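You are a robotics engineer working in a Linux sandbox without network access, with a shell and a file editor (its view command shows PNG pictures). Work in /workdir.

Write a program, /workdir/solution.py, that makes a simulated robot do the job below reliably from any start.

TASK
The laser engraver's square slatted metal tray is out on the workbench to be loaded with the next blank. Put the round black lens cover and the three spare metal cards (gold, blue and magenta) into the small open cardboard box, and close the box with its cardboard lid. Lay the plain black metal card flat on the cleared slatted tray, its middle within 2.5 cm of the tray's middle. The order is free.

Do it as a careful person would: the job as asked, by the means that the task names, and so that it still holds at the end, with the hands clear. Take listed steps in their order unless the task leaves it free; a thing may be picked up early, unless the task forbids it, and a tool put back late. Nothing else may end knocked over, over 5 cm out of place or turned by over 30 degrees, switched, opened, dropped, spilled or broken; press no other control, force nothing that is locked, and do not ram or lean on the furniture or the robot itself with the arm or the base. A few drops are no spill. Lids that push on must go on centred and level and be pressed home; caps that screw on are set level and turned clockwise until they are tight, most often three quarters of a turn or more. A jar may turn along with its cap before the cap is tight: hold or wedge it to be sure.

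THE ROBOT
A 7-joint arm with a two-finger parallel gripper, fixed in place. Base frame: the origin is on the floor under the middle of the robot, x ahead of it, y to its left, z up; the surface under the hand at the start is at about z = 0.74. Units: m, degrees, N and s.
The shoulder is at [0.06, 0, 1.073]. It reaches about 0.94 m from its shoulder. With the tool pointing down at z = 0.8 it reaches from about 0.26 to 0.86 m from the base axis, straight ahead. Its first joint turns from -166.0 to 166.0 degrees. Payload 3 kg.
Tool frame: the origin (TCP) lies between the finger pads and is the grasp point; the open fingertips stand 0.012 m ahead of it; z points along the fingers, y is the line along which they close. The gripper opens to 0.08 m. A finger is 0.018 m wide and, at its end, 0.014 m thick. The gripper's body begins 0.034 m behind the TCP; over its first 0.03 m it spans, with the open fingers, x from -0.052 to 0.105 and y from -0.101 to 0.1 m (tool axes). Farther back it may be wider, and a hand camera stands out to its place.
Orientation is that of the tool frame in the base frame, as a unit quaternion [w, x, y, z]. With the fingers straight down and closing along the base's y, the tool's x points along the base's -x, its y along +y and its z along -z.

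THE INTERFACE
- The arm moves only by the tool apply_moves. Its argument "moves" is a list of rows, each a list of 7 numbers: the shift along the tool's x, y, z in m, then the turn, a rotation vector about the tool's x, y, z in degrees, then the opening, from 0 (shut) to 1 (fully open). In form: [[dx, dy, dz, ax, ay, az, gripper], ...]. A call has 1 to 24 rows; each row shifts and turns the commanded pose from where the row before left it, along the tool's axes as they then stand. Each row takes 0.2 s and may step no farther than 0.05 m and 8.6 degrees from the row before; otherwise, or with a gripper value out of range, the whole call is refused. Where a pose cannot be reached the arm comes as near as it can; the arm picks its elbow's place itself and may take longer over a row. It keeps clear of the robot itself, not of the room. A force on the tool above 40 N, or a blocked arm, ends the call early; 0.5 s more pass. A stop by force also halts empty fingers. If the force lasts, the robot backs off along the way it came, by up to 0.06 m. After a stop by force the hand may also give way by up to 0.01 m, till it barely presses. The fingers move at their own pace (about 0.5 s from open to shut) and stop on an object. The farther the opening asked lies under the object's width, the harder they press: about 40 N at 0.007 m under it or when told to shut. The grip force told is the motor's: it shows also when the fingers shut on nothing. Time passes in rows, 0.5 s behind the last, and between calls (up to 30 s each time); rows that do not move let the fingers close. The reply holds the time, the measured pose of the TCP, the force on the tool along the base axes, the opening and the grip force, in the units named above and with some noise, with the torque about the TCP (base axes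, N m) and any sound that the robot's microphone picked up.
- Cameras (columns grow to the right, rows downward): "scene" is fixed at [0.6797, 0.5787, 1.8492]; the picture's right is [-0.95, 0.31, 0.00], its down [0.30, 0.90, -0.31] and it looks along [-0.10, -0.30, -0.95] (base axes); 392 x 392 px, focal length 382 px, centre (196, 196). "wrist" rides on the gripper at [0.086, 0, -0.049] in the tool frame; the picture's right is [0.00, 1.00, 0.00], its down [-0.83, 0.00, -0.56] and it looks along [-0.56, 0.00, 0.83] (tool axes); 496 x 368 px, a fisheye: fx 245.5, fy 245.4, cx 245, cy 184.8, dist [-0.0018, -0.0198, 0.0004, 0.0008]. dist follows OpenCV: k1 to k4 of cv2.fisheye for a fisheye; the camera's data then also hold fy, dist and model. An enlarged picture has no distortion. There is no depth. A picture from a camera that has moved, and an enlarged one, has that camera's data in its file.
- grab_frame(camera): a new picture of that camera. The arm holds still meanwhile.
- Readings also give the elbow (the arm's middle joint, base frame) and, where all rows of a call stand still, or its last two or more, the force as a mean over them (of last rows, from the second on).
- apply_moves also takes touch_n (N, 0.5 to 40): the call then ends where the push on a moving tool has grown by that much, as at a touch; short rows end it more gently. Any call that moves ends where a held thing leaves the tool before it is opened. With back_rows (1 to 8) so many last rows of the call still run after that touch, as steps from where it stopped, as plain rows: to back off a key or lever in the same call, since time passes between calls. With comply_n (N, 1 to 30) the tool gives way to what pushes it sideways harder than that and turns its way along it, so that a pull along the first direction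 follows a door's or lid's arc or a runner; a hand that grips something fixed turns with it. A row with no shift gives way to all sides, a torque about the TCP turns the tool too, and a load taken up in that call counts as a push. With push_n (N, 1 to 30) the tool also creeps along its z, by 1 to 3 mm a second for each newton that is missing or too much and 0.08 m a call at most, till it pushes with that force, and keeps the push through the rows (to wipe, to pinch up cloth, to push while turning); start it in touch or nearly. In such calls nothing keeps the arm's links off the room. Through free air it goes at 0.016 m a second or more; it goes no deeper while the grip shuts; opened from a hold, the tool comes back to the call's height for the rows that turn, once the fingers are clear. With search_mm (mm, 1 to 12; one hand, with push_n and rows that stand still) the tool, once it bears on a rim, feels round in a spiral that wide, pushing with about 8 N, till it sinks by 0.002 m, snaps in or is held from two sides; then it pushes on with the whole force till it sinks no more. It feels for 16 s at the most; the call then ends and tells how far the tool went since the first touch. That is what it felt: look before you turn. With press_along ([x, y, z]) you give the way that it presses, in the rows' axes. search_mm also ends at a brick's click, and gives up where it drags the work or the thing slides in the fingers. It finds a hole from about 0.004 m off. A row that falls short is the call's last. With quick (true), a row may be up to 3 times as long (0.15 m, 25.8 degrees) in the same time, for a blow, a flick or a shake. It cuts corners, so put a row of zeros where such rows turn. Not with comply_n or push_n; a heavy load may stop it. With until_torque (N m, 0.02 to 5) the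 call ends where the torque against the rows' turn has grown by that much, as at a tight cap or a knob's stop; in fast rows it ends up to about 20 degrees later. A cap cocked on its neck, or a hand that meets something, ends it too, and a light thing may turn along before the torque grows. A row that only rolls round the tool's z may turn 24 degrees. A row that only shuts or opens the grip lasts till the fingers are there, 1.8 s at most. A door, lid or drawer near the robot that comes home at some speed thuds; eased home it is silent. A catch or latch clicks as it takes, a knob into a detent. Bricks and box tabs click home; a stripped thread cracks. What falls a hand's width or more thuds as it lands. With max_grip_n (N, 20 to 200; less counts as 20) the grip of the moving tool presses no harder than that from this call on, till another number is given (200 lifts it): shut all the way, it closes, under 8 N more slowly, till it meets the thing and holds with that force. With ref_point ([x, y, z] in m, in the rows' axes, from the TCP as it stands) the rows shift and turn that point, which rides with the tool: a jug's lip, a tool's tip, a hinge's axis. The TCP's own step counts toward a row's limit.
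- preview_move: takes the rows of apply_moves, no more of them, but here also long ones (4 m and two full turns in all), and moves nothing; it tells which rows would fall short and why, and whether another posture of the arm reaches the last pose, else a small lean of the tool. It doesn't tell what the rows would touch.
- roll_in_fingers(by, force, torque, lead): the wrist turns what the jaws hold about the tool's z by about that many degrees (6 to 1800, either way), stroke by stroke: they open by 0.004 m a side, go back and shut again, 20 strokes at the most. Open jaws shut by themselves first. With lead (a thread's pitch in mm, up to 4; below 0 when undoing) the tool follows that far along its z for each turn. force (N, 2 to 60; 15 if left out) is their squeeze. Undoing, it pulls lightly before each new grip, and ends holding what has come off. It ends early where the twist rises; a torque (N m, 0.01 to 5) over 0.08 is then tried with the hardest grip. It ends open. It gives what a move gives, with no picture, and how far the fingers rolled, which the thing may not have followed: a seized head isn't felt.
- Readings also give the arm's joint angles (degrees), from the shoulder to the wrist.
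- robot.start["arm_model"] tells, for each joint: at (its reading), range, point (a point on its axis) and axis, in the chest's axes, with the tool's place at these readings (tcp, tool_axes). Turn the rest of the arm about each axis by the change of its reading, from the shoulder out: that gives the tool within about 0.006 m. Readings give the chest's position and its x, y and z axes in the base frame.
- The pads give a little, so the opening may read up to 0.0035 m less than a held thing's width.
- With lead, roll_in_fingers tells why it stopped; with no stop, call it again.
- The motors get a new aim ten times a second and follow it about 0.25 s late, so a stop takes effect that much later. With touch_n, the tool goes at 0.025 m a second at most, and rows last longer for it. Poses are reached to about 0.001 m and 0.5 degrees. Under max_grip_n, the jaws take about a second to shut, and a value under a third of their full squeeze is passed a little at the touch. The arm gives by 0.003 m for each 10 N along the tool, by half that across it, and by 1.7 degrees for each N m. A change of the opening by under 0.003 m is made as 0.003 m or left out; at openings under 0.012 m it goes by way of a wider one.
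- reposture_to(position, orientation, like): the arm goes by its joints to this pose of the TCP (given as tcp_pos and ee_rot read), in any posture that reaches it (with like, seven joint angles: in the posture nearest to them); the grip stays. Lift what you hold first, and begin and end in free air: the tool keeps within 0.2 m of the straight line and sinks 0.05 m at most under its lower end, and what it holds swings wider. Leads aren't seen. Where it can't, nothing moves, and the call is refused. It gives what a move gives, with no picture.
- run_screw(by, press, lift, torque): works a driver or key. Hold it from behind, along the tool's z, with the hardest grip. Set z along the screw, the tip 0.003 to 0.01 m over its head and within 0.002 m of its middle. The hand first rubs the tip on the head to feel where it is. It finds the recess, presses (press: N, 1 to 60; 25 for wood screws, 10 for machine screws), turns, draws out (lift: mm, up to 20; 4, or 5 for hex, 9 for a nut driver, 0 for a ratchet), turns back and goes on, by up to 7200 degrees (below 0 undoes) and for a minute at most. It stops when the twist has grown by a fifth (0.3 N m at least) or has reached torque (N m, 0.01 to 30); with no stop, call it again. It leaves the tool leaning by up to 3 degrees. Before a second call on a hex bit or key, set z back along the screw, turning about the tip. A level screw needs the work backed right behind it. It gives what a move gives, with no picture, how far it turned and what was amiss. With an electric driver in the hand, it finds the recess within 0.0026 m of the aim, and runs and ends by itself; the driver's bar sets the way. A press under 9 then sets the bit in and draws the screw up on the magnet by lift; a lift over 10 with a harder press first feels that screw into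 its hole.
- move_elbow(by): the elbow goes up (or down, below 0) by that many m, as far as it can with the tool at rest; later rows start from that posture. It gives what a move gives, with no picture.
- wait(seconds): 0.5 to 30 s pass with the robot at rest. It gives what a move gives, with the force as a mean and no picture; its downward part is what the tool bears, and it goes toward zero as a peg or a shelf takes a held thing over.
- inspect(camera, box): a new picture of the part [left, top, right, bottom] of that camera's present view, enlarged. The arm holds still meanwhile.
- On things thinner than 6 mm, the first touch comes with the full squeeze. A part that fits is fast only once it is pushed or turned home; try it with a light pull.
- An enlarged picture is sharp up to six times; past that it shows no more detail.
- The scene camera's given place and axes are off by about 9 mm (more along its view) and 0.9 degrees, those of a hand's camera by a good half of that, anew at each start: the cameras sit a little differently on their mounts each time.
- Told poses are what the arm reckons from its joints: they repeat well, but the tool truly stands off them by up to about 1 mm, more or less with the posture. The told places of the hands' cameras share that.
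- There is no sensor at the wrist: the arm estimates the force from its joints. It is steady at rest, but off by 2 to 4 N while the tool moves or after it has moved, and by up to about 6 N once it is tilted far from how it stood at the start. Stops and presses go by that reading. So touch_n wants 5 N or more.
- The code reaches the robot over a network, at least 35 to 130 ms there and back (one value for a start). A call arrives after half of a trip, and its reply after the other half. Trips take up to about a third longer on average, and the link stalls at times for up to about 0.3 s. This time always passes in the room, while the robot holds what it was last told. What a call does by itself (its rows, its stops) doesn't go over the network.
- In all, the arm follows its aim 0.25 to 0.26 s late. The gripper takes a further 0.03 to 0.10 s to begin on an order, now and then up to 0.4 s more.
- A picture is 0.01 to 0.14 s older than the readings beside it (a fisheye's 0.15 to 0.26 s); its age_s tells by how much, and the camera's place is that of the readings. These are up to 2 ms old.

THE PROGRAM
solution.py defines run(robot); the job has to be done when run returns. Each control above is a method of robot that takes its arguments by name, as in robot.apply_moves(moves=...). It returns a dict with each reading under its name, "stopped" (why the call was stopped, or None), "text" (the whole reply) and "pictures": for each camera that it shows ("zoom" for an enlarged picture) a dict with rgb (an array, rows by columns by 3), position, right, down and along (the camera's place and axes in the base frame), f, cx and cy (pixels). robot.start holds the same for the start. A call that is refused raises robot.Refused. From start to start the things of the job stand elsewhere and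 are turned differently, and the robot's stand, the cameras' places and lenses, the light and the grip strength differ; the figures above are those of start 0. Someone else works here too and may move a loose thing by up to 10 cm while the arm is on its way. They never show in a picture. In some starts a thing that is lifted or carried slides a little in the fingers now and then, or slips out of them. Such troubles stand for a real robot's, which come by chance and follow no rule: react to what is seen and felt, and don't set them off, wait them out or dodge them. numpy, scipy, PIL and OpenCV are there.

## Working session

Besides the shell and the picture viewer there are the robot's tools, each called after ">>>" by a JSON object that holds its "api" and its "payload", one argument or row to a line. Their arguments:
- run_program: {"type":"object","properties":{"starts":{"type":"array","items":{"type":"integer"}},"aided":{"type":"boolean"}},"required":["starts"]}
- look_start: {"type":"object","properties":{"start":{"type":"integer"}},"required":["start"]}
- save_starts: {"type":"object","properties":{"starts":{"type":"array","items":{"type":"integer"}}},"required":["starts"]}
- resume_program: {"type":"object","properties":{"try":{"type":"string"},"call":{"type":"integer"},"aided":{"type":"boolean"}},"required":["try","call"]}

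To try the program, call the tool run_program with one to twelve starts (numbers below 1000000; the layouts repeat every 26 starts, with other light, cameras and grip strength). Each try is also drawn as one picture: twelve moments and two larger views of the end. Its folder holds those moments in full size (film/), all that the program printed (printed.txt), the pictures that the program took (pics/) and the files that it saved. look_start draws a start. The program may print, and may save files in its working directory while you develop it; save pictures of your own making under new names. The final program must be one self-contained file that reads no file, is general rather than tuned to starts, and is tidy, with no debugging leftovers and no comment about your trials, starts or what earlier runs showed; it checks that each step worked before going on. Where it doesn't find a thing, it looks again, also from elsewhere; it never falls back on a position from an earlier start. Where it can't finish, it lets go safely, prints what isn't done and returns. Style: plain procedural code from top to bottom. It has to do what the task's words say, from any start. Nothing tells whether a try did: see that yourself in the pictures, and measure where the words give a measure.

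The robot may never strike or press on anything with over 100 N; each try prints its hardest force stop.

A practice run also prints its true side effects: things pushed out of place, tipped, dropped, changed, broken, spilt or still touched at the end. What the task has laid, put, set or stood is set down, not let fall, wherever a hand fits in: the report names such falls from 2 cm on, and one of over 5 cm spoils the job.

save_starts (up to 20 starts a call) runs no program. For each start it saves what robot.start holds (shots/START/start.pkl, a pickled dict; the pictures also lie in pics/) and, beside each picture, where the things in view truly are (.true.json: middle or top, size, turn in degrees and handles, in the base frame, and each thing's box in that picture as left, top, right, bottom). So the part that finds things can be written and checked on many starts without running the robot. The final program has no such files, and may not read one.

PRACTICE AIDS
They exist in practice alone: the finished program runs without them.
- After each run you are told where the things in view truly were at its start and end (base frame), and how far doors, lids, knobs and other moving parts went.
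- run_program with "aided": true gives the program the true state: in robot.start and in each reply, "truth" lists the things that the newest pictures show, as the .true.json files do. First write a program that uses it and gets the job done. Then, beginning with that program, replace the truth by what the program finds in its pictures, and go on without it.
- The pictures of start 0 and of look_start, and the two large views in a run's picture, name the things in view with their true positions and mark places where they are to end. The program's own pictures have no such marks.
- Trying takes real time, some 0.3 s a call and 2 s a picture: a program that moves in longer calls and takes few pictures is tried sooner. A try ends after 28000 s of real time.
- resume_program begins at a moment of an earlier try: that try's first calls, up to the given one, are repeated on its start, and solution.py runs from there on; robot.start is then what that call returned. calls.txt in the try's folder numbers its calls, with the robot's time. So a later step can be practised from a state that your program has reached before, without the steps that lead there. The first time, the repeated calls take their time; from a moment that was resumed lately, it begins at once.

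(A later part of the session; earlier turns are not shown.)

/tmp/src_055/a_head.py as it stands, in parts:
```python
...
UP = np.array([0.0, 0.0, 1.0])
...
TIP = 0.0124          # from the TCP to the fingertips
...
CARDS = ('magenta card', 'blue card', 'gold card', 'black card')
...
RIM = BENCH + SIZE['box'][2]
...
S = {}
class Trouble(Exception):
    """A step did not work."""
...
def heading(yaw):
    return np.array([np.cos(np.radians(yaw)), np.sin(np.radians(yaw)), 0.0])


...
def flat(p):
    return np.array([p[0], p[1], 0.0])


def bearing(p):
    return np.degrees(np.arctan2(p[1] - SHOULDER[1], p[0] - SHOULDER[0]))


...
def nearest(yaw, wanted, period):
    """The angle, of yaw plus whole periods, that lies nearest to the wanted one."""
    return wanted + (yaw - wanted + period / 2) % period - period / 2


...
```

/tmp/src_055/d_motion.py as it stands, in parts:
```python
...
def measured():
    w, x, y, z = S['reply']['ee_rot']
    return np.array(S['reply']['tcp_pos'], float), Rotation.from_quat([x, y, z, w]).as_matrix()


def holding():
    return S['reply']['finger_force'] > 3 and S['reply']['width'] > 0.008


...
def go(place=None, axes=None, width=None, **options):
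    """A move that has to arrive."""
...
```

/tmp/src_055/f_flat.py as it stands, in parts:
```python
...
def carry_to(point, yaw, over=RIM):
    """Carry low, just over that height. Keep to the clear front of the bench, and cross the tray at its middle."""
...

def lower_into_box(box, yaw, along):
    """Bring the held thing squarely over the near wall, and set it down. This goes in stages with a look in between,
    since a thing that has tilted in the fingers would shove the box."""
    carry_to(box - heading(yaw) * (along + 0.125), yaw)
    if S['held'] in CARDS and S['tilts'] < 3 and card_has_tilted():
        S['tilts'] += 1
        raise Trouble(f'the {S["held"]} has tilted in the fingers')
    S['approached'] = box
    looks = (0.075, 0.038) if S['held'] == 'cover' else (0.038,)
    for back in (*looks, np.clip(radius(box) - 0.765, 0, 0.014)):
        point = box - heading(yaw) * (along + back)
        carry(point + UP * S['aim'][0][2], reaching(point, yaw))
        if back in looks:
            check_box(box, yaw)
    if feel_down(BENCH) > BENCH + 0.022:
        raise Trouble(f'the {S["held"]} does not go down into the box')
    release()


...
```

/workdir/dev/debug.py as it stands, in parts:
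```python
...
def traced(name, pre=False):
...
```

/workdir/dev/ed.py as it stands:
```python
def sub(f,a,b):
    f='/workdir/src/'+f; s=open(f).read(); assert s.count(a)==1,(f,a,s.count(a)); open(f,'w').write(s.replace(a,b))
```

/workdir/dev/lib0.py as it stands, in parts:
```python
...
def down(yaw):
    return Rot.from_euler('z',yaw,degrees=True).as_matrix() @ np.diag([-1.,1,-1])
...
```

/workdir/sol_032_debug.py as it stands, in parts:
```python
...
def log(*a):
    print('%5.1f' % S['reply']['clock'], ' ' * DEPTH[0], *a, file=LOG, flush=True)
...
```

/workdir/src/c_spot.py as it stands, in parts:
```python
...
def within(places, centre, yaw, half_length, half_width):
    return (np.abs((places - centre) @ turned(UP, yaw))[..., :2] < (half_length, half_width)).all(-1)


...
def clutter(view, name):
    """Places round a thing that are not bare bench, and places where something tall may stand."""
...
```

View /workdir/runs/056_start2069/film.png

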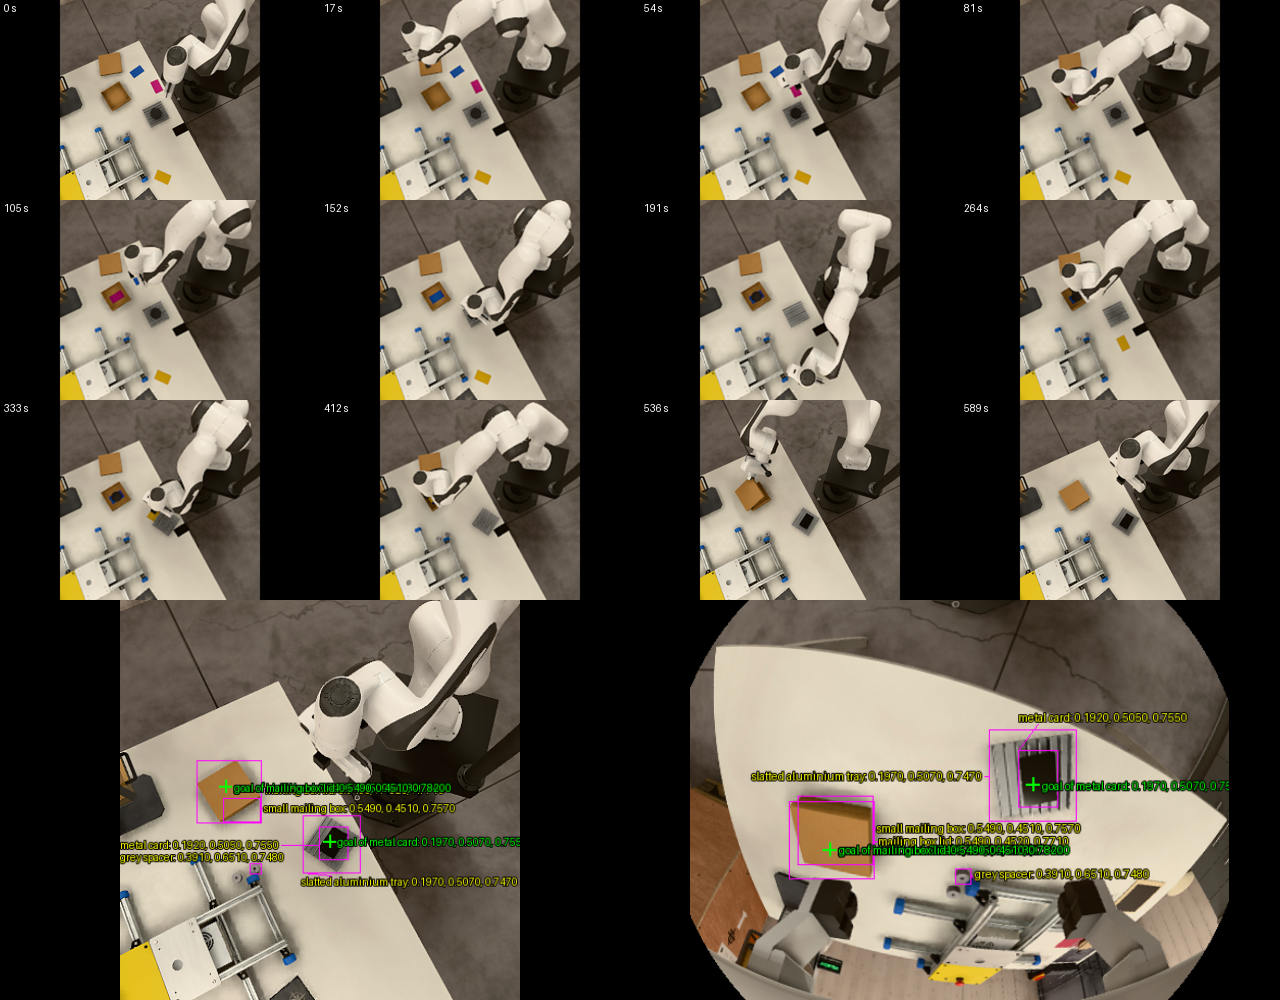

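```bash
cd /workdir && cat src/e_find.py src/h_run.py dev/v6.py; cat src/c_spot.py
```

```text
# ---------------------------------------------------------------- finding things

def survey():
    """Wide views of the work area: the hand camera from three sides, and the scene camera past the arm."""
    views = []
    for side in (35, 0, -35):
        yaw = S['ahead'] + side
        travel(SHOULDER + 0.52 * heading(yaw) + UP * (BENCH + 0.36), pointing_down(yaw), 0.08, rest=1)
        views += [grab(), grab('scene')] if side else [grab()]
    return views


def guesses(name, views):
    """Places where wide views show something like that thing, likeliest first."""
    found = []
    for view in views:
        for score, place, yaw in spot(name, [view], SHOULDER + 0.45 * heading(S['ahead']), 0.7, 0.004):
            if score > 0.4 and radius(place) < 0.97 and is_that(name, view, place, yaw):
                found.append((score - 2 * max(0, radius(place) - 0.8), place, yaw))
    places = []
    for _, place, yaw in sorted(found, key=lambda guess: -guess[0]):
        if all(distance(place, other) > 0.06 for other, _ in places):
            places.append((place, yaw))
    return places[:3]


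def is_that(name, view, place, yaw):
    """Tell apart things that look alike."""
    if 'edge' in S and depth(place) < -0.02:
        return False
    if name in ('box', 'lid'):
        return is_plain(view, place, yaw) == (name == 'lid')
    return name == 'tray' or not covers('box', place, -0.01)


def confirm(name, guess):
    """Look closely for a thing round a guessed place. Gives the view if it is there, and notes where it lies."""
    views = []
    for turn in (0, 0, 60, -60):
        view = look_at(guess, turn=turn)
        views = views[-1:] + [view] if name == 'black card' else [view]
        found = [match for match in spot(name, views, guess, 0.13, 0.0015, floor_under(name, guess))
                 if match[0] > 0.2 and is_that(name, view, *match[1:])]
        if not found:
            if name == 'black card' and turn == 0:
                continue
            return None
        score, place, yaw = found[0]
        if floor_under(name, place) != floor_under(name, guess):
            score, place, yaw = spot(name, views, place, 0.03, 0.0015, floor_under(name, place))[0]
        if name in ('box', 'lid'):
            place, yaw, score = fit_standing(name, views, place, yaw)
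        moved, guess = distance(place, guess), place
        enough = 0.78 if name in CARDS else 0.52 if name == 'tray' else 0.6
        if name == 'black card' and covers('tray', place):
            enough = 0.42
        elif name in S['lifted'] and turn < 0 and distance(place, last_seen(name)) < 0.08:
            enough = 0.6        # what has slipped may lie aslant
        if moved < 0.04 and score > enough:
            S['seen'][name] = place, yaw
            return view
    return None


def find(name):
    """Find a thing where it was last seen, or else anywhere. Gives its place, its yaw and the view of it."""
    view = confirm(name, last_seen(name)) if name in S['seen'] else None
    if view is None:
        for place, _ in guesses(name, survey()):
            view = view or confirm(name, place)
    if view is None:
        raise Missing(f'the {name} is not to be seen')
    return (*S['seen'][name], view)


def get_bearings():
    """Note roughly where everything lies, true up the hand camera on the lid, and find the bench's front edge."""
    wide = survey()
    for name in ('box', 'lid', 'tray', 'cover', *CARDS):
        for guess in guesses(name, wide)[:1]:
            S['seen'][name] = guess
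    for _ in range(3):
        if 'lid' not in S['seen']:
            find('lid')
        place, yaw = S['seen']['lid']
        views = [look_at(place, *pose) for pose in ((0.14, -75, 0.55), (0.3, -35, 0.15), (0.22, 0, 0.8),
                                                    (0.14, 75, 0.55), (0.2, 0, 0.6))]
        _, place, yaw = spot('lid', views[-1:], place, 0.13, 0.002)[0]
        place, yaw, agreement = fit_standing('lid', views, place, yaw, with_mount=True, reaches=(24, 12, 6, 3, 2))
        if agreement > 0.7:
            S['seen']['lid'] = place, yaw
            break
        S['mount'] = np.zeros(6)
        del S['seen']['lid']
    S['edge'] = bench_edge([view for view in wide if view['fisheye']], S['ahead'] + np.arange(-45, 45, 0.25))
    return 'lid' in S['seen']


# ---------------------------------------------------------------- the job

def free_hand():
    """Set down whatever is still held: where it was picked up or, if that has failed, right below."""
    S['aim'] = measured()
    if S.get('held') == 'lid':
        if holding() and 'picked' in S:
            put_lid_back(*S.pop('picked'))
        elif holding():
            move(S['aim'][0] - UP * 0.15, step=0.005, touch_n=5)
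        del S['held']
        back_off()
    elif 'held' in S:
        if holding() and 'picked' in S:
            carry_to(*S.pop('picked'))
        if holding():
            feel_down(BENCH - 0.004)
        release()


def park():
    """Bring the open hand up, clear of everything."""
    travel(SHOULDER + 0.4 * heading(S['ahead']) + UP * (BENCH + 0.3), pointing_down(S['ahead']), 0.08)
    return True


def achieve(step, *arguments, tries=10):
    """Repeat a step, each time with an empty hand, till it finds its work done."""
    for _ in range(tries):
        try:
            free_hand()
            if step(*arguments):
                return True
        except (Trouble, S['robot'].Refused) as trouble:
            print(f'Trying again: {trouble}')
    return False


def run(robot):
    scene = make_view(robot.start['pictures']['scene'])
    gaze = scene['axes'][:, 2]
    work_area = scene['position'] + gaze * (BENCH - scene['position'][2]) / gaze[2]
    S.clear()
    S.update({
        'robot': robot,
        'reply': robot.start,           # the latest readings
        'width': 0.08,                  # the opening last commanded
        'ahead': bearing(work_area),
        'mount': np.zeros(6),           # shift and turn of the hand camera off its told place
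        'seen': {},                     # the last known (place, yaw) of each thing
        'lifted': set(),                # things that have been in the fingers
        'stowed': set(),                # things that have gone into the box
        'shifted': np.zeros(3),         # how far the robot has moved the box
        'doubted': SHOULDER,            # where the box last seemed to have been moved from
        'wrist room': 0.265,            # wanted between the shoulder and the wrist of the level hand
        'tilts': 0,                     # how often a card was seen to have tilted in the fingers
        'slides': 0,                    # how often the lid was seen to have slid in the fingers
        'lid on': False,
    })
    undone = []
    if achieve(get_bearings, tries=3):
        achieve(find, 'tray', tries=2)
        for name in ('magenta card', 'blue card', 'cover', 'gold card'):
            if not achieve(stow, name):
                undone.append(f'the {name} is not in the box')
        if not achieve(lay_black_card):
            undone.append('the black card is not on the tray')
        if len(S['stowed']) < 4 or not achieve(close_box, tries=9):
            undone.append('the box is not closed')
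        elif not achieve(return_box, tries=1):
            undone.append('the box is not back in its place')
    else:
        undone.append('the whole job, as the things were not found')
    achieve(park, tries=3)
    print('Not done: ' + '; '.join(undone) if undone else 'Done.')
import sys,glob,cv2,numpy as np
ims=[]
for n in sys.argv[2:]:
    f=glob.glob('%s/pics/%03d_*.png'%(sys.argv[1],int(n)))[0]; im=cv2.resize(cv2.imread(f),(496,368))[:290,48:448].copy()
    cv2.putText(im,n,(4,16),0,0.55,(0,255,0),2); ims.append(im)
while len(ims)%3: ims.append(0*ims[0])
cv2.imwrite('/tmp/a.png',np.vstack([np.hstack(ims[i:i+3]) for i in range(0,len(ims),3)]))
def disc(metres, cell):
    return cv2.getStructuringElement(cv2.MORPH_ELLIPSE, (int(metres / cell) | 1,) * 2)


def roughness(grey, cell):
    """How fast the brightness changes, per millimetre."""
    grey = cv2.GaussianBlur(grey, (0, 0), 0.0012 / cell)
    return np.hypot(*np.gradient(grey)) * (0.001 / cell)


def likeness(name, rgb, cell, floor):
    """For each cell of a top view, how much it looks like that thing, from 0 to 1."""
    hue, saturation, value = cv2.split(cv2.cvtColor(rgb, cv2.COLOR_RGB2HSV))
    if name in HUES:
        low, high = HUES[name]
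        return (ramp(hue, low - 4, low) * ramp(hue, high + 4, high) * ramp(saturation, 0.18, 0.34)
                * ramp(value, 0.06, 0.14))
    colourless = ramp(saturation * value, 0.25, 0.15)
    if name == 'black card':
        value = cv2.morphologyEx(value, cv2.MORPH_CLOSE, disc(0.014, cell))
        return colourless * ramp(np.log(value + 1e-3), np.log(0.42), np.log(0.2 if floor == BENCH else 0.09))
    if name == 'cover':
        return colourless * ramp(value, 0.7, 0.5) * ramp(roughness(value, cell), 0.012, 0.004)
    grey = colourless * ramp(cv2.morphologyEx(value, cv2.MORPH_OPEN, disc(0.014, cell)), 0.85, 0.65)
    striped = cv2.morphologyEx(ramp(roughness(value, cell), 0.003, 0.009), cv2.MORPH_CLOSE, disc(0.01, cell))
    return grey * striped if cell < 0.003 else grey


def stencil(name, yaw, cell):
    """Weights that give the mean within a thing's outline less the mean just outside it."""
    length, width, _ = SIZE[name]
    margin = 0.02 if length > 0.1 else 0.01
    reach = int((np.hypot(length, width) / 2 + 1.5 * margin) / cell)
    x, y = cell * np.mgrid[-reach:reach + 1, -reach:reach + 1][::-1]
    c, s, _ = heading(yaw)
    beyond = np.maximum(np.abs(c * x + s * y) - length / 2, np.abs(c * y - s * x) - width / 2)
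    if name == 'cover':
        beyond = np.hypot(x, y) - length / 2 + 0.002
    inside = ramp(beyond, cell / 2, -cell / 2)
    ring = ramp(beyond, margin + cell / 2, margin - cell / 2) - inside
    if name in ('box', 'tray'):
        inside *= beyond > -0.02
    return inside / inside.sum() - ring / ring.sum()


def spot(name, views, centre, span, cell, floor=BENCH):
    """The best matches of a thing that lies on that floor, as (score, place, yaw), best first."""
    height = floor + SIZE[name][2] * (0.7 if name in ('box', 'tray') else 1)
    layers = []
    for view in views:
        rgb, valid, places = top_view(view, centre, span + SIZE[name][0], height, cell)
        layers.append(np.where(valid > 0, likeness(name, rgb, cell, floor), -1))
    layer = np.max(layers, 0)
    layer[layer < 0] = 0.3
    yaws = np.arange(0, {'cover': 1}.get(name, 180 if name in CARDS else 90), 2 if cell < 0.003 else 10)
    scores = np.array([cv2.filter2D(layer, -1, stencil(name, yaw, cell)) for yaw in yaws])
    best = scores.max(0)
    best[np.linalg.norm(places[..., :2] - centre[:2], axis=2) > span] = 0
    found = []
    for _ in range(4):
        at = np.unravel_index(best.argmax(), best.shape)
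        found.append((float(best[at]), flat(places[at]), float(yaws[scores[:, at[0], at[1]].argmax()])))
        best[np.linalg.norm(places - places[at], axis=2) < 0.08] = 0
    return found


def is_plain(view, place, yaw):
    """Whether a cardboard square shows one even face, as the lid does and the open box does not."""
    x, y = np.meshgrid(np.linspace(-0.058, 0.058, 24), np.linspace(-0.058, 0.058, 24))
    points = place + x[..., None] * heading(yaw) + y[..., None] * heading(yaw + 90) + UP * (BENCH + 0.018)
    shade = np.log(sample(view['rgb'], project(view, points))[..., 0] + 0.05)
    terms = np.c_[np.ones(x.size), x.ravel(), y.ravel()]
    return np.mean(np.abs(shade.ravel() - terms @ np.linalg.lstsq(terms, shade.ravel(), rcond=None)[0])) < 0.08


def outline(view, centre, axes, size):
    """Points on the silhouette of a block in its own frame, with the edge's direction and the way outward."""
    eye, half = (view['position'] - centre) @ axes, np.array(size) / 2
    points = []
    for along, signs in itertools.product(range(3), itertools.product((-1, 1), repeat=2)):
        across = [(along + 1) % 3, (along + 2) % 3]
        facing = signs * eye[across] > half[across]
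        if facing[0] != facing[1]:
            outward = np.zeros(3)
            outward[across] = signs
            for step in np.arange(0.004 - half[along], half[along] - 0.003, 0.004):
                points.append([outward * half + np.eye(3)[along] * step, np.eye(3)[along], outward])
    return np.moveaxis(np.array(points), 1, 0)


def cardboard_edges(view, centre, axes, size, reach):
    """Silhouette points of a cardboard block, their normals in the picture, where the edge is seen along those,
    and how many points were in view."""
    points, along, outward = outline(view, centre, axes, size)
    pixels, ahead, outside = (project(view, centre + (points + 1e-4 * way) @ axes.T) for way in (0, along, outward))
    normals = (ahead - pixels)[:, ::-1] * (1, -1)
    normals /= np.linalg.norm(normals, axis=1, keepdims=True) + 1e-12
    normals *= np.sign(np.sum(normals * (outside - pixels), 1, keepdims=True))
    offsets = np.arange(-reach - 3, reach + 3.1, 0.5)
    lines = pixels[:, None] + offsets[:, None] * normals[:, None]
    rgb = sample(view['rgb'], lines)
    tint = ((rgb[..., 0] - rgb[..., 2]) / (rgb.sum(2) + 0.1)).clip(0, 0.25)
    tint *= (rgb[..., 1] > rgb[..., 2] - 0.05)
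    drop = cv2.filter2D(tint, -1, np.array([[1, 2, 3, 3, 2, 0, -2, -3, -3, -2, -1]]) / 11)[:, 5:-5]
    peak = drop[:, 1:-1].argmax(1) + 1
    before, at, after = (drop[np.arange(len(peak)), peak + k] for k in (-1, 0, 1))
    shift = offsets[5 + peak] + 0.25 * np.clip((before - after) / np.minimum(before - 2 * at + after, -1e-6), -1, 1)
    in_view = sample(view['valid'], pixels[:, None], cv2.INTER_NEAREST)[:, 0] > 0
    keep = in_view & (at > 0.06)
    return points[keep], normals[keep], (np.sum(pixels * normals, 1) + shift)[keep], in_view.sum()


def fit_block(views, size, pose_of, start, leeway, reaches=(14, 7, 3, 2), with_mount=False):
    """Fit pose_of(values) -> (centre, axes) to a cardboard block's outline, and the camera's mount too if asked.
    Gives the values and the share of the visible outline that agrees. Blur may move all edges in a little."""
    count, mount = len(start), S['mount']
    first = np.r_[start, 0.3, mount if with_mount else []]
    scale = np.r_[leeway, 0.15, ([0.006] * 3 + [0.012] * 3) * with_mount]

    def misses(steps, edges):
        values = first + steps * scale
        S['mount'] = values[count + 1:] if with_mount else mount
        centre, axes = pose_of(values[:count])
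        return np.concatenate([np.sum(project(view, centre + points @ axes.T) * normals, 1) - seen - values[count]
                               for view, (points, normals, seen, _) in zip(views, edges)] + [steps])

    steps, miss, edges = np.zeros(len(first)), [], []
    for reach in reaches:
        edges = [cardboard_edges(view, *pose_of((first + steps * scale)[:count]), size, reach) for view in views]
        steps = least_squares(misses, steps, args=(edges,), loss='cauchy', f_scale=reach / 4, max_nfev=20).x
        miss = misses(steps, edges)[:-len(steps)]
    return (first + steps * scale)[:count], np.sum(np.abs(miss) < 1) / max(30, sum(edge[3] for edge in edges))


def fit_standing(name, views, place, yaw, **options):
    """The exact (place, yaw) of the box or the lid standing on the bench, and how well its outline agrees."""
    def pose_of(values):
        return flat(values) + UP * (BENCH + SIZE[name][2] / 2), turned(UP, values[2])

    values, agreement = fit_block(views, SIZE[name], pose_of, [*place[:2], yaw], (0.02, 0.02, 10), **options)
    return flat(values), values[2], agreement


def bench_edge(views, yaws, near=SHOULDER, leeway=1.0):
    """An edge of the bench, as the longest straight step from dark to bright that passes near a point: which of those
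    yaws its inward normal has, and its offset along that."""
    cell, points, slopes = 0.002, [], []
    for view in views:
        rgb, valid, places = top_view(view, view['position'], 0.4, BENCH, cell)
        down, across = np.gradient(ramp(rgb.min(2), 0.45, 0.85))
        keep = (cv2.erode(valid, disc(0.01, cell)) > 0) & (np.hypot(down, across) > 0.03)
        points.append(places[keep])
        slopes.append(np.c_[across[keep], down[keep], 0 * down[keep]])
    points, slopes = np.vstack(points), np.vstack(slopes)
    offsets, lines = np.arange(-2000, 2000) / 1000, []
    for yaw in yaws:
        normal = heading(yaw)
        votes = np.bincount(np.round(1000 * (points @ normal + 2)).astype(int), slopes @ normal, len(offsets))
        votes = np.convolve(votes, [1, 2, 3, 4, 3, 2, 1], 'same')
        votes[np.abs(offsets - near @ normal) > leeway] = -np.inf
        lines.append((votes.max(), yaw, offsets[votes.argmax()]))
    return max(lines)[1:]


def depth(places):
    """How far behind the bench's front edge."""
    return places @ heading(S['edge'][0]) - S['edge'][1]


def within(places, centre, yaw, half_length, half_width):
    return (np.abs((places - centre) @ turned(UP, yaw))[..., :2] < (half_length, half_width)).all(-1)


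def last_seen(name):
    """Where a thing was last seen; one not seen yet counts as being at the robot."""
    return S['seen'][name][0] if name in S['seen'] else SHOULDER


def footprint(name, place, yaw):
    """A grid of points over a thing that lies there."""
    return place + np.mgrid[-3:4, -3:4, 0:1].reshape(3, -1).T / 6 * SIZE[name] @ turned(UP, yaw).T


def covers(name, places, margin=0.0):
    """Whether those places lie in the footprint of a thing where it was last seen."""
    if name not in S['seen']:
        return np.zeros(np.shape(places)[:-1], bool)
    return within(places, *S['seen'][name], SIZE[name][0] / 2 + margin, SIZE[name][1] / 2 + margin)


def floor_under(name, place):
    """The height of what a card or the cover lies on at that place."""
    below = [SIZE[other][2] for other in ('tray', 'lid') if SIZE[name][0] < 0.1 and covers(other, place)]
    return BENCH + max(below, default=0)


def clutter(view, name):
    """Places round a thing that are not bare bench, and places where something tall may stand."""
    cell = 0.003
    rgb, valid, places = top_view(view, last_seen(name), 0.3, BENCH, cell)
    _, saturation, value = cv2.split(cv2.cvtColor(rgb, cv2.COLOR_RGB2HSV))
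    coloured = (saturation > 0.3) & (value > 0.15)
    busy = (coloured | (value < 0.45) | (roughness(value, cell) > 0.012)) & (cv2.erode(valid, disc(0.012, cell)) > 0)
    low = cv2.dilate(coloured.astype(np.uint8), disc(0.04, cell)) > 0
    for other in ('tray', 'black card', 'cover'):
        low |= covers(other, places, 0.025)
    low |= covers('box', places, 0.035)
    tall = cv2.morphologyEx((busy & ~low & (depth(places) > 0.03)).astype(np.uint8), cv2.MORPH_OPEN, disc(0.01, cell))
    eye = view['position']
    tall = places[tall > 0] + (eye - places[tall > 0]) * 0.04 / (eye[2] - BENCH)
    busy &= ~covers(name, places, 0.007)
    for other in set(CARDS) - {name} - S['stowed']:
        busy |= covers(other, places, -0.012)       # it may lie hidden under the thing
    return places[busy], tall
```

```bash
cd /workdir && python3 dev/v6.py runs/056_start2069 215 229 241 248 260 274
```

```text
(no output)
```

View /tmp/a.png

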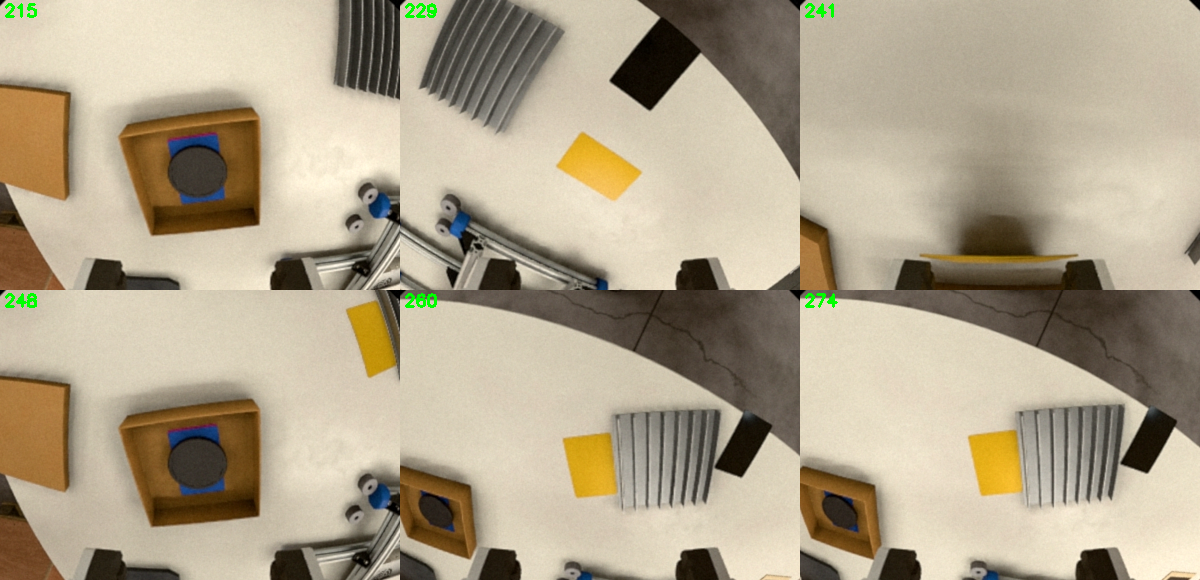

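```bash
cd /workdir && cat build.sh && ls dev && cat dev/force_edge.py && cat dev/debug.py 2>/dev/null | head -80; cat dev/sum.py
```

```text
#!/bin/sh
cd /workdir; cat src/*.py > solution.py
if [ -n "$1" ]; then for f in "$@"; do cat dev/$f.py >> solution.py; done; fi
python3 -m py_compile solution.py && wc -l solution.py
col.py
data.py
debug.py
e1.py
e2.py
e3.py
e4.py
e5.py
e6.py
e7.py
ed.py
force_edge.py
force_lean.py
force_lid.py
force_shove.py
geo.py
kin.py
lib0.py
lib1.py
mont.py
res.py
sum.py
t1.py
t10.py
t2.py
t20.py
t21.py
t22.py
t23.py
t24.py
t25.py
t26.py
t3.py
t30.py
t31.py
t32.py
t33.py
t4.py
t5.py
t6.py
t7.py
t8.py
t9.py
v1.py
v2.py
v3.py
v4.py
v5.py
v6.py
v7.py
x1.py
x2.py
x3.py


def true_of(key, near):
    T = [t for t in S['truth'] if key in t['name']]
    return min(T, key=lambda t: distance(t['centre'], near)) if T else None
def drop_pose(name, other):
    c, y = S['seen'][other]; half = SIZE[other][0] / 2
    for _ in range(3000):
        side = y + 90 * RNG.integers(4)
        p = c + heading(side) * (half + RNG.uniform(-0.006, 0.036)) + heading(side + 90) * RNG.uniform(-0.075, 0.075)
        yaw = bearing(p) + RNG.uniform(-50, 50)
        F = footprint(name, p, yaw)
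        if not 0.1 < depth(p) < 0.19 or other == 'lid' and (p - c) @ (last_seen('tray') - c) < 0.3 * distance(p, c) * distance(last_seen('tray'), c) or radius(p) > 0.76 or not covers(other, F, -0.008).any(): continue
        if any(covers(o, F, 0.005).any() for o in S['seen'] if o not in (name, other) and o not in S['stowed']): continue
        return p, yaw
def get_bearings(_g=get_bearings):
    global RNG
    _g()
    RNG = np.random.default_rng(int(abs(S['seen']['lid'][0][0]) * 1e8))
    find('tray'); find('box')
    def lift(name):
        pick(name); carry(flat(S['aim'][0]) + UP * (RIM + 0.008 + TIP)); return True
    for name, other, n in PLAN:
        if n == 0:
            achieve(stow, name); continue
        ok = achieve(lift, name)
        for k in range(n):
            pose = drop_pose(name, other)
            if pose is None or not ok: break
            p, yaw = pose
            try: carry(p + UP * S['aim'][0][2], pointing_down(yaw))
            except Trouble: pass
            move(width=0.07, rest=2); S.pop('held'); shift_by(UP * 0.06)
            look_at(last_seen(name)); t = true_of('card', last_seen(name))
            key = {'tray': 'aluminium', 'lid': 'box lid'}[other]
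            a = true_of(key, p); log('LAID', t['centre'], t['tilt']); t0 = S['reply']['clock']
            ok = achieve(lift, name, tries=4)
            grab('scene'); b = true_of(key, p)
            if b is None: grab(); b = true_of(key, p)
            moved = 1000 * distance(a['centre'], b['centre']) if a and b else -1
            log('RESULT', name[:4], other, ok, '%.0f s, moved %.0f' % (S['reply']['clock'] - t0, moved))
            if b and moved > 4: S['seen'][other] = flat(b['centre']), b['yaw']
        if not ok: break
        achieve(stow if name != 'black card' else lambda n: True, name)
    raise SystemExit
def run(robot, _r=run):
    global print
    print = lambda *a, _p=print, **k: _p(*a, **k) if k else log(*a)
    try: _r(robot)
    except SystemExit: pass
PLAN = [('magenta card', 'lid', 3), ('blue card', '', 0), ('cover', '', 0), ('gold card', 'tray', 5), ('black card', 'tray', 3)]


import functools, pickle, traceback
LOG = open('log.txt', 'w')
DEPTH = [0]
def fmt(x):
    if isinstance(x, dict): return 'V'
    if isinstance(x, np.ndarray): return 'R' if x.ndim > 1 or len(x) > 6 else '(' + ','.join('%.0f' % (1000 * v) for v in x) + ')'
    if isinstance(x, (tuple, list)): return '[' + ' '.join(fmt(v) for v in x) + ']'
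    if isinstance(x, (float, np.floating)): return '%.4g' % x
    return str(x)[:60]
def log(*a):
    print('%5.1f' % S['reply']['clock'], ' ' * DEPTH[0], *a, file=LOG, flush=True)
def traced(name, pre=False):
    f = globals()[name]
    @functools.wraps(f)
    def g(*a, **k):
        if pre: log(name, fmt(a))
        DEPTH[0] += 1
        try: r = f(*a, **k)
        except Exception as e:
            DEPTH[0] -= 1; log(name, 'RAISED', repr(e)[:150]); raise
        DEPTH[0] -= 1
        if not pre: log(name, fmt(a), '->', fmt(r))
        return r
    globals()[name] = g
for n in ('stow', 'lay_black_card', 'close_box', 'drag', 'shove', 'pinch_lid', 'hook_lid', 'draw_lid', 'free_hand', 'survey', 'release_lid', 'pick', 'put_lid_back', 'unroll_wrist'): traced(n, True)
for n in ('feel_down', 'fit_standing', 'plan_grasp', 'bench_edge', 'lid_height', 'plan_lid', 'clear_rim', 'plan_push', 'lid_has_slid', 'reposture', 'card_has_tilted', 'slide_off'): traced(n)
_move, _grab, _confirm, _spot = move, grab, confirm, spot
def move(*a, **k):
    r = _move(*a, **k)
    if r and 'as much as was asked' not in r: log('STOP', r[:170], fmt(measured()[0]))
    if 'out of reach' in S['reply']['text']: log('SHORT', [l[48:190] for l in S['reply']['text'].split('\n') if 'out of reach' in l], np.round(S['reply']['joint angles']), fmt(measured()[0]))
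    if k.get('rest') == 3: log('grip', S['reply']['width'], S['reply']['finger_force'])
    return r
def spot(name, views, centre, span, cell, *a):
    r = _spot(name, views, centre, span, cell, *a)
    if cell < .003: log('spot', name, fmt(r[0]), '%.2f' % r[1][0])
    return r
_fit_block = fit_block
def fit_block(views, size, pose_of, start, *a, **k):
    r = _fit_block(views, size, pose_of, start, *a, **k)
    if not np.any(start): log('INHAND', np.round(r[0] * (1000, 1000, 1), 1), '%.2f' % r[1], fmt(pose_of(start)[0]))
    return r
_hold_lid_at = hold_lid_at
def hold_lid_at(*a, **k):
    try: _hold_lid_at(*a, **k)
    finally: log('WIDTH %.1f' % (1000 * (S['reply']['width'] - S['pinched'])))
SHOTS = []
def grab(camera='wrist'):
    r = S['robot'].grab_frame(camera=camera)
    S['truth'] = r.get('truth')
    SHOTS.append(dict(cam=r['pictures'][camera], truth=S['truth'], clock=S['reply']['clock'], aim=S['aim'], tool=measured(), mount=S['mount'].copy(), held=S.get('held'), grip=S.get('grip'), seen=dict(S['seen']), edge=S.get('edge'), ahead=S.get('ahead'), q=S['reply']['joint angles'], elbow=S['reply']['elbow']))
    return make_view(r['pictures'][camera])
def confirm(name, guess):
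    r = _confirm(name, guess)
    if r is None: log('confirm FAILED', name, fmt(guess))
    elif S.get('truth'):
        p, y = S['seen'][name]
        key = {'box': 'small', 'lid': 'box lid', 'tray': 'aluminium tray', 'cover': 'cover'}.get(name, 'metal card')
        T = [t for t in S['truth'] if key in t['name']]
        if T:
            t = min(T, key=lambda t: distance(t['centre'], p)); log('ERR', name, fmt((p - t['centre'])[:2]), '%.1f' % nearest(y - t['yaw'], 0, 90))
    return r
def tell(tag):
    r = S['robot'].grab_frame(camera='scene')
    if 'truth' in r: log('TRUE', tag, [(t['centre'], t['yaw'], t['tilt']) for t in r['truth'] if 'mailing' in t['name']])
def telling(name):
    f = globals()[name]
    def g(*a, **k):
        if 'truth' in S['robot'].start: tell('before ' + name)
        r = f(*a, **k)
        if 'truth' in S['robot'].start: tell('after ' + name); grab()
        return r
    globals()[name] = g
for n in ('pinch_lid', 'release_lid', 'draw_lid'): telling(n)
_run = run
def run(robot):
    try: _run(robot)
    finally:
import sys,glob,re,ast,numpy as np
for d in sorted(glob.glob('runs/%s_start*'%sys.argv[1]),key=lambda d:int(d.split('start')[1])):
    L=open(d+'/log.txt').read().split('\n'); out=[]; yaw=None
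    for l in L:
        m=re.search(r'pinch_lid \[\S+ (\S+) (\S+) (\S+)\]',l)
        if m and 'TRUE' not in l: out.append('c%s sk%.0f'%(m[2],float(m[3]))); 
        m=re.search(r' release_lid \[([-\d.]+)\]',l)
        if m: yaw=float(m[1])
    for l in L:
        m=re.search(r'TRUE (before release_lid|after release_lid|after draw_lid) (.*)',l)
        if m and yaw is not None:
            T=ast.literal_eval(m[2])
            if len(T)==2:
                b,li=T; dd=(np.array(li[0])-b[0])*1000; c,s=np.cos(np.radians(yaw)),np.sin(np.radians(yaw))
                out.append('%s f%.0f l%.0f z%.0f y%d t%d'%({'before release_lid':'|held','after release_lid':'|rel','after draw_lid':'|draw'}[m[1]],dd[0]*c+dd[1]*s,dd[1]*c-dd[0]*s,li[0][2]*1000,(li[1]-b[1]+45)%90-45,li[2]))
    print(d.split('start')[1],*out,'H',[l.split('-> ')[1] for l in L if 'lid_height' in l and '->' in l],'shoves',sum(' shove [' in l for l in L),'drags',sum(' drag [' in l for l in L),'misses',sum(bool(re.search(r'grip \S+ [0-2]\.\d$',l)) for l in L))
```

```bash
cd /workdir && python3 - <<'EOF'
import sys
sys.path.insert(0,'dev')
from ed import sub
sub('f_flat.py', '''def lower_into_box(box, yaw, along):
    """Bring the held thing squarely over the near wall, and set it down. This goes in stages with a look in between,
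    since a thing that has tilted in the fingers would shove the box."""
    carry_to(box - heading(yaw) * (along + 0.125), yaw)
    if S['held'] in CARDS and S['tilts'] < 3 and card_has_tilted():
        S['tilts'] += 1
        raise Trouble(f'the {S["held"]} has tilted in the fingers')
''', '''def lower_into_box(box, yaw, along, view):
    """Bring the held thing squarely over the near wall, and set it down. This goes in stages with a look in between,
    since a thing that has tilted in the fingers would shove the box. Such a card is given up before the box or, with
    no room there, carried back so high that its low end clears the tray."""
    before = box - heading(yaw) * 0.125
    carry_to(before - heading(yaw) * along, yaw)
    if S['held'] in CARDS and S['tilts'] < 3 and card_has_tilted():
        S['tilts'] += 1
        picked = S.pop('picked')
        if within(clutter(view, 'box')[0], before, yaw, 0.045, 0.05).sum() > 5:
            carry_to(*picked, RIM + 0.02)
        raise Trouble(f'the {S["held"]} has tilted in the fingers')
''')
sub('f_flat.py', 'lower_into_box(box, yaw, along)\n', 'lower_into_box(box, yaw, along, view)\n')
sub('h_run.py', '''where it was picked up or, if that has failed, right below.''', '''where it was picked up or, if that place is given up, right below.''')
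EOF
cat > dev/force_tilt.py <<'EOF'


FORCED = set()
_tilted = card_has_tilted
def card_has_tilted():
    name = S['held']
    if name not in FORCED:
        FORCED.add(name)
        here, axes = S['aim']
        box, yaw = S['seen']['box']; yaw = nearest(yaw, bearing(box), 90)
        sign = 1 if (name == 'blue card') == (int(abs(box[0]) * 1e6) % 2 == 0) else -1
        wall = box - heading(yaw) * 0.0665
        if sign > 0:    # rear end on the near wall, from inside
            p = wall + heading(yaw) * 0.022
        else:
            p = wall - heading(yaw) * 0.022
        try:
            go(p + UP * here[2], step=0.025)
            go(p + UP * (RIM + TIP - 0.017), step=0.003)
            go(p + UP * (RIM + TIP + 0.035), step=0.01)
            go(flat(here) + UP * (RIM + TIP + 0.035), step=0.025)
            go(here, axes, step=0.01, rest=2)
        finally:
            S['seen'][name] = flat(measured()[0]), 0.0
        log('FORCED', name, sign, holding())
    return _tilted()
def close_box():
    raise SystemExit
traced('carry_to', True)
def run(robot, _r=run):
    try: _r(robot)
    except SystemExit: pass
EOF
./build.sh debug force_tilt
```

```text
1313 solution.py
```

>>> {"api": "run_program", "payload": {
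  "starts": [2069,3,8,12,19,22],
  "aided": true
}}

```text
start 2069: the program ran to its end; ended at 636 s after 442 calls; force stops 2, the hardest at 40 N; side effects: none; picture: runs/057_start2069/film.png
truly, at the start (base frame, m): black lens cover middle [0.269, 0.481, 0.759], turned -45.0 degrees; small mailing box middle [0.541, 0.452, 0.757], turned -128.0 degrees; metal card middle [0.118, 0.815, 0.74], turned -95.0 degrees; metal card middle [0.32, 0.308, 0.74], turned -136.0 degrees; metal card middle [0.476, 0.25, 0.74], turned 146.0 degrees; mailing box lid middle [0.661, 0.256, 0.748], turned -62.0 degrees; metal card middle [0.098, 0.525, 0.74], turned -45.0 degrees; slatted laser bed top [0.269, 0.481, 0.755], turned -44.0 degrees; slatted aluminium tray middle [0.269, 0.481, 0.747], turned -45.0 degrees; grey spacer middle [0.391, 0.651, 0.748], turned -45.0 degrees
truly, at the end (base frame, m): black lens cover middle [0.536, 0.455, 0.75], turned -63.0 degrees; small mailing box middle [0.539, 0.451, 0.757], turned -127.0 degrees; metal card middle [0.536, 0.455, 0.754], turned 145.0 degrees; metal card middle [0.538, 0.454, 0.745], turned 144.0 degrees; mailing box lid middle [0.661, 0.256, 0.748], turned -62.0 degrees; metal card middle [0.269, 0.478, 0.755], turned -47.0 degrees; slatted laser bed top [0.267, 0.482, 0.755], turned -44.0 degrees; slatted aluminium tray middle [0.267, 0.482, 0.747], turned -45.0 degrees; grey spacer middle [0.391, 0.651, 0.748], turned -45.0 degrees; grey spacer middle [0.433, 0.693, 0.748], turned -45.0 degrees
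truly, parts that move: amber laser shield slides from 0 (shut) to 165 (open) mm: 165 at the start, 165 to 165 on the way, 165 at the end
Trying again: the arm stopped in row 16: the held thing left the tool; the commanded pose is now the measured one
Trying again: the magenta card has tilted in the fingers
Trying again: the blue card has tilted in the fingers
Trying again: the arm stopped in row 3: the held thing left the tool; the commanded pose is now the measured one
Trying again: the arm stopped in row 3: the held thing left the tool; the commanded pose is now the measured one
Trying again: the arm stopped in row 6: the held thing left the tool; the commanded pose is now the measured one
Trying again: the box is not where it was
Trying again: the arm stopped in row 7: the held thing left the tool; the commanded pose is now the measured one
Trying again: the arm stopped in row 5: the held thing left the tool; the commanded pose is now the measured one

start 3: the program ran to its end; ended at 413 s after 273 calls; force stops 0; side effects: none; picture: runs/057_start3/film.png
truly, at the start (base frame, m): black lens cover middle [0.375, 0.516, 0.759], turned -45.0 degrees; small mailing box middle [0.631, 0.504, 0.757], turned -22.0 degrees; metal card middle [0.015, 0.841, 0.74], turned -65.0 degrees; metal card middle [0.563, 0.272, 0.74], turned -35.0 degrees; metal card middle [0.649, 0.217, 0.74], turned -117.0 degrees; mailing box lid middle [0.764, 0.302, 0.748], turned -45.0 degrees; metal card middle [0.218, 0.75, 0.74], turned -45.0 degrees; slatted laser bed top [0.375, 0.516, 0.755], turned -44.0 degrees; slatted aluminium tray middle [0.375, 0.516, 0.747], turned -45.0 degrees; grey spacer middle [0.497, 0.687, 0.748], turned -45.0 degrees
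truly, at the end (base frame, m): black lens cover middle [0.625, 0.499, 0.75], turned -37.0 degrees; small mailing box middle [0.625, 0.5, 0.757], turned -23.0 degrees; metal card middle [0.622, 0.5, 0.754], turned -23.0 degrees; metal card middle [0.625, 0.502, 0.745], turned -23.0 degrees; mailing box lid middle [0.764, 0.302, 0.748], turned -45.0 degrees; metal card middle [0.377, 0.508, 0.755], turned -46.0 degrees; slatted laser bed top [0.375, 0.516, 0.755], turned -44.0 degrees; slatted aluminium tray middle [0.375, 0.516, 0.747], turned -45.0 degrees; grey spacer middle [0.497, 0.687, 0.748], turned -45.0 degrees; grey spacer middle [0.539, 0.729, 0.748], turned -45.0 degrees
truly, parts that move: amber laser shield slides from 0 (shut) to 165 (open) mm: 165 at the start, 165 to 165 on the way, 165 at the end; laser stop button slides from 0 (shut) to 5 (open) mm: 0 at the start, 0 to 0 on the way, 0 at the end
Trying again: the magenta card has tilted in the fingers
Trying again: the blue card has tilted in the fingers
Trying again: the gold card has tilted in the fingers

start 8: the program ran to its end; ended at 415 s after 283 calls; force stops 1, the hardest at 40 N; side effects: mailer was pushed out of place; picture: runs/057_start8/film.png
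truly, at the start (base frame, m): black lens cover middle [0.339, 0.41, 0.759], turned -45.0 degrees; small mailing box middle [0.634, 0.442, 0.757], turned 140.0 degrees; metal card middle [0.082, 0.792, 0.74], turned 62.0 degrees; metal card middle [0.448, 0.274, 0.74], turned 111.0 degrees; metal card middle [0.485, 0.16, 0.74], turned 73.0 degrees; mailing box lid middle [0.652, 0.214, 0.748], turned -146.0 degrees; metal card middle [0.143, 0.701, 0.74], turned -45.0 degrees; slatted laser bed top [0.339, 0.41, 0.755], turned -44.0 degrees; slatted aluminium tray middle [0.339, 0.41, 0.747], turned -45.0 degrees; grey spacer middle [0.462, 0.581, 0.748], turned -45.0 degrees
truly, at the end (base frame, m): black lens cover middle [0.528, 0.307, 0.75], turned -74.0 degrees; small mailing box middle [0.526, 0.307, 0.757], turned 116.0 degrees; metal card middle [0.527, 0.308, 0.754], turned -64.0 degrees; metal card middle [0.527, 0.308, 0.745], turned 116.0 degrees; mailing box lid middle [0.652, 0.213, 0.748], turned -146.0 degrees; metal card middle [0.337, 0.41, 0.755], turned -44.0 degrees; slatted laser bed top [0.339, 0.41, 0.755], turned -44.0 degrees; slatted aluminium tray middle [0.339, 0.41, 0.747], turned -45.0 degrees; grey spacer middle [0.462, 0.581, 0.748], turned -45.0 degrees; grey spacer middle [0.504, 0.622, 0.748], turned -45.0 degrees
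truly, parts that move: amber laser shield slides from 0 (shut) to 165 (open) mm: 165 at the start, 165 to 165 on the way, 165 at the end
Trying again: the arm cannot reach a pose
Trying again: the blue card has tilted in the fingers
Trying again: the gold card has tilted in the fingers

start 12: the program ran to its end; ended at 429 s after 296 calls; force stops 0; side effects: none; picture: runs/057_start12/film.png
truly, at the start (base frame, m): black lens cover middle [0.63, 0.15, 0.759], turned -90.0 degrees; small mailing box middle [0.866, -0.083, 0.757], turned 83.0 degrees; metal card middle [0.552, 0.633, 0.74], turned 119.0 degrees; metal card middle [0.708, 0.029, 0.74], turned 122.0 degrees; metal card middle [0.59, -0.266, 0.74], turned -73.0 degrees; mailing box lid middle [0.633, -0.123, 0.748], turned 89.0 degrees; metal card middle [0.676, 0.349, 0.74], turned -90.0 degrees; slatted laser bed top [0.63, 0.15, 0.755], turned -89.0 degrees; slatted aluminium tray middle [0.63, 0.15, 0.747], turned -90.0 degrees
truly, at the end (base frame, m): black lens cover middle [0.831, -0.078, 0.75], turned -112.0 degrees; small mailing box middle [0.847, -0.078, 0.757], turned 83.0 degrees; metal card middle [0.83, -0.078, 0.754], turned 83.0 degrees; metal card middle [0.836, -0.077, 0.745], turned -97.0 degrees; mailing box lid middle [0.633, -0.123, 0.748], turned 89.0 degrees; metal card middle [0.628, 0.15, 0.755], turned -90.0 degrees; slatted laser bed top [0.63, 0.149, 0.755], turned -89.0 degrees; slatted aluminium tray middle [0.63, 0.149, 0.747], turned -90.0 degrees; grey spacer middle [0.838, 0.184, 0.748], turned -90.0 degrees; grey spacer middle [0.897, 0.184, 0.748], turned -90.0 degrees
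truly, parts that move: amber laser shield slides from 0 (shut) to 165 (open) mm: 165 at the start, 165 to 165 on the way, 165 at the end; laser power switch turns from -12 (shut) to 12 (open) degrees: 12 at the start, 12 to 12 on the way, 12 at the end
Trying again: the magenta card has tilted in the fingers
Trying again: the blue card has tilted in the fingers
Trying again: the gold card has tilted in the fingers
Trying again: the arm stopped in row 8: the held thing left the tool; the commanded pose is now the measured one

start 19: the program ran to its end; ended at 461 s after 306 calls; force stops 0; side effects: none; picture: runs/057_start19/film.png
truly, at the start (base frame, m): black lens cover middle [0.304, 0.516, 0.759], turned -45.0 degrees; small mailing box middle [0.635, 0.584, 0.757], turned -114.0 degrees; metal card middle [0.147, 0.656, 0.74], turned 55.0 degrees; metal card middle [0.409, 0.449, 0.74], turned -132.0 degrees; metal card middle [0.552, 0.161, 0.74], turned 151.0 degrees; mailing box lid middle [0.704, 0.313, 0.748], turned -49.0 degrees; metal card middle [0.211, 0.614, 0.74], turned -45.0 degrees; slatted laser bed top [0.304, 0.516, 0.755], turned -44.0 degrees; slatted aluminium tray middle [0.304, 0.516, 0.747], turned -45.0 degrees; grey spacer middle [0.427, 0.687, 0.748], turned -45.0 degrees
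truly, at the end (base frame, m): black lens cover middle [0.619, 0.544, 0.75], turned -43.0 degrees; small mailing box middle [0.625, 0.558, 0.757], turned -114.0 degrees; metal card middle [0.618, 0.544, 0.754], turned -23.0 degrees; metal card middle [0.622, 0.547, 0.745], turned 156.0 degrees; mailing box lid middle [0.704, 0.313, 0.748], turned -49.0 degrees; metal card middle [0.303, 0.511, 0.755], turned -46.0 degrees; slatted laser bed top [0.305, 0.516, 0.755], turned -44.0 degrees; slatted aluminium tray middle [0.305, 0.516, 0.747], turned -45.0 degrees; grey spacer middle [0.427, 0.687, 0.748], turned -45.0 degrees; grey spacer middle [0.469, 0.728, 0.748], turned -45.0 degrees
truly, parts that move: amber laser shield slides from 0 (shut) to 165 (open) mm: 165 at the start, 165 to 165 on the way, 165 at the end; laser power switch turns from -12 (shut) to 12 (open) degrees: 12 at the start, 12 to 12 on the way, 12 at the end
Trying again: the magenta card has tilted in the fingers
Trying again: the box is not where it was
Trying again: the gold card has tilted in the fingers

start 22: the program ran to its end; ended at 455 s after 308 calls; force stops 0; side effects: none; picture: runs/057_start22/film.png
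truly, at the start (base frame, m): black lens cover middle [0.304, 0.516, 0.759], turned -45.0 degrees; small mailing box middle [0.561, 0.512, 0.757], turned -150.0 degrees; metal card middle [0.18, 0.785, 0.74], turned 146.0 degrees; metal card middle [0.395, 0.405, 0.74], turned -72.0 degrees; metal card middle [0.474, 0.367, 0.74], turned -30.0 degrees; mailing box lid middle [0.601, 0.228, 0.748], turned 103.0 degrees; metal card middle [0.187, 0.596, 0.74], turned -45.0 degrees; slatted laser bed top [0.304, 0.516, 0.755], turned -44.0 degrees
truly, at the end (base frame, m): black lens cover middle [0.562, 0.511, 0.75], turned -79.0 degrees; small mailing box middle [0.562, 0.512, 0.757], turned -150.0 degrees; metal card middle [0.564, 0.511, 0.754], turned 121.0 degrees; mailing box lid middle [0.601, 0.228, 0.748], turned 103.0 degrees; metal card middle [0.304, 0.512, 0.755], turned -46.0 degrees; slatted laser bed top [0.304, 0.516, 0.755], turned -44.0 degrees; slatted aluminium tray middle [0.304, 0.516, 0.747], turned -45.0 degrees; grey spacer middle [0.427, 0.687, 0.748], turned -45.0 degrees; grey spacer middle [0.469, 0.728, 0.748], turned -45.0 degrees
truly, parts that move: amber laser shield slides from 0 (shut) to 165 (open) mm: 165 at the start, 165 to 165 on the way, 165 at the end
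Trying again: the magenta card has tilted in the fingers
Trying again: the blue card has tilted in the fingers
Trying again: the gold card has tilted in the fingers
Trying again: the arm stopped in row 11: the held thing left the tool; the commanded pose is now the measured one
Trying again: the arm stopped in row 3: the held thing left the tool; the commanded pose is now the measured one
```

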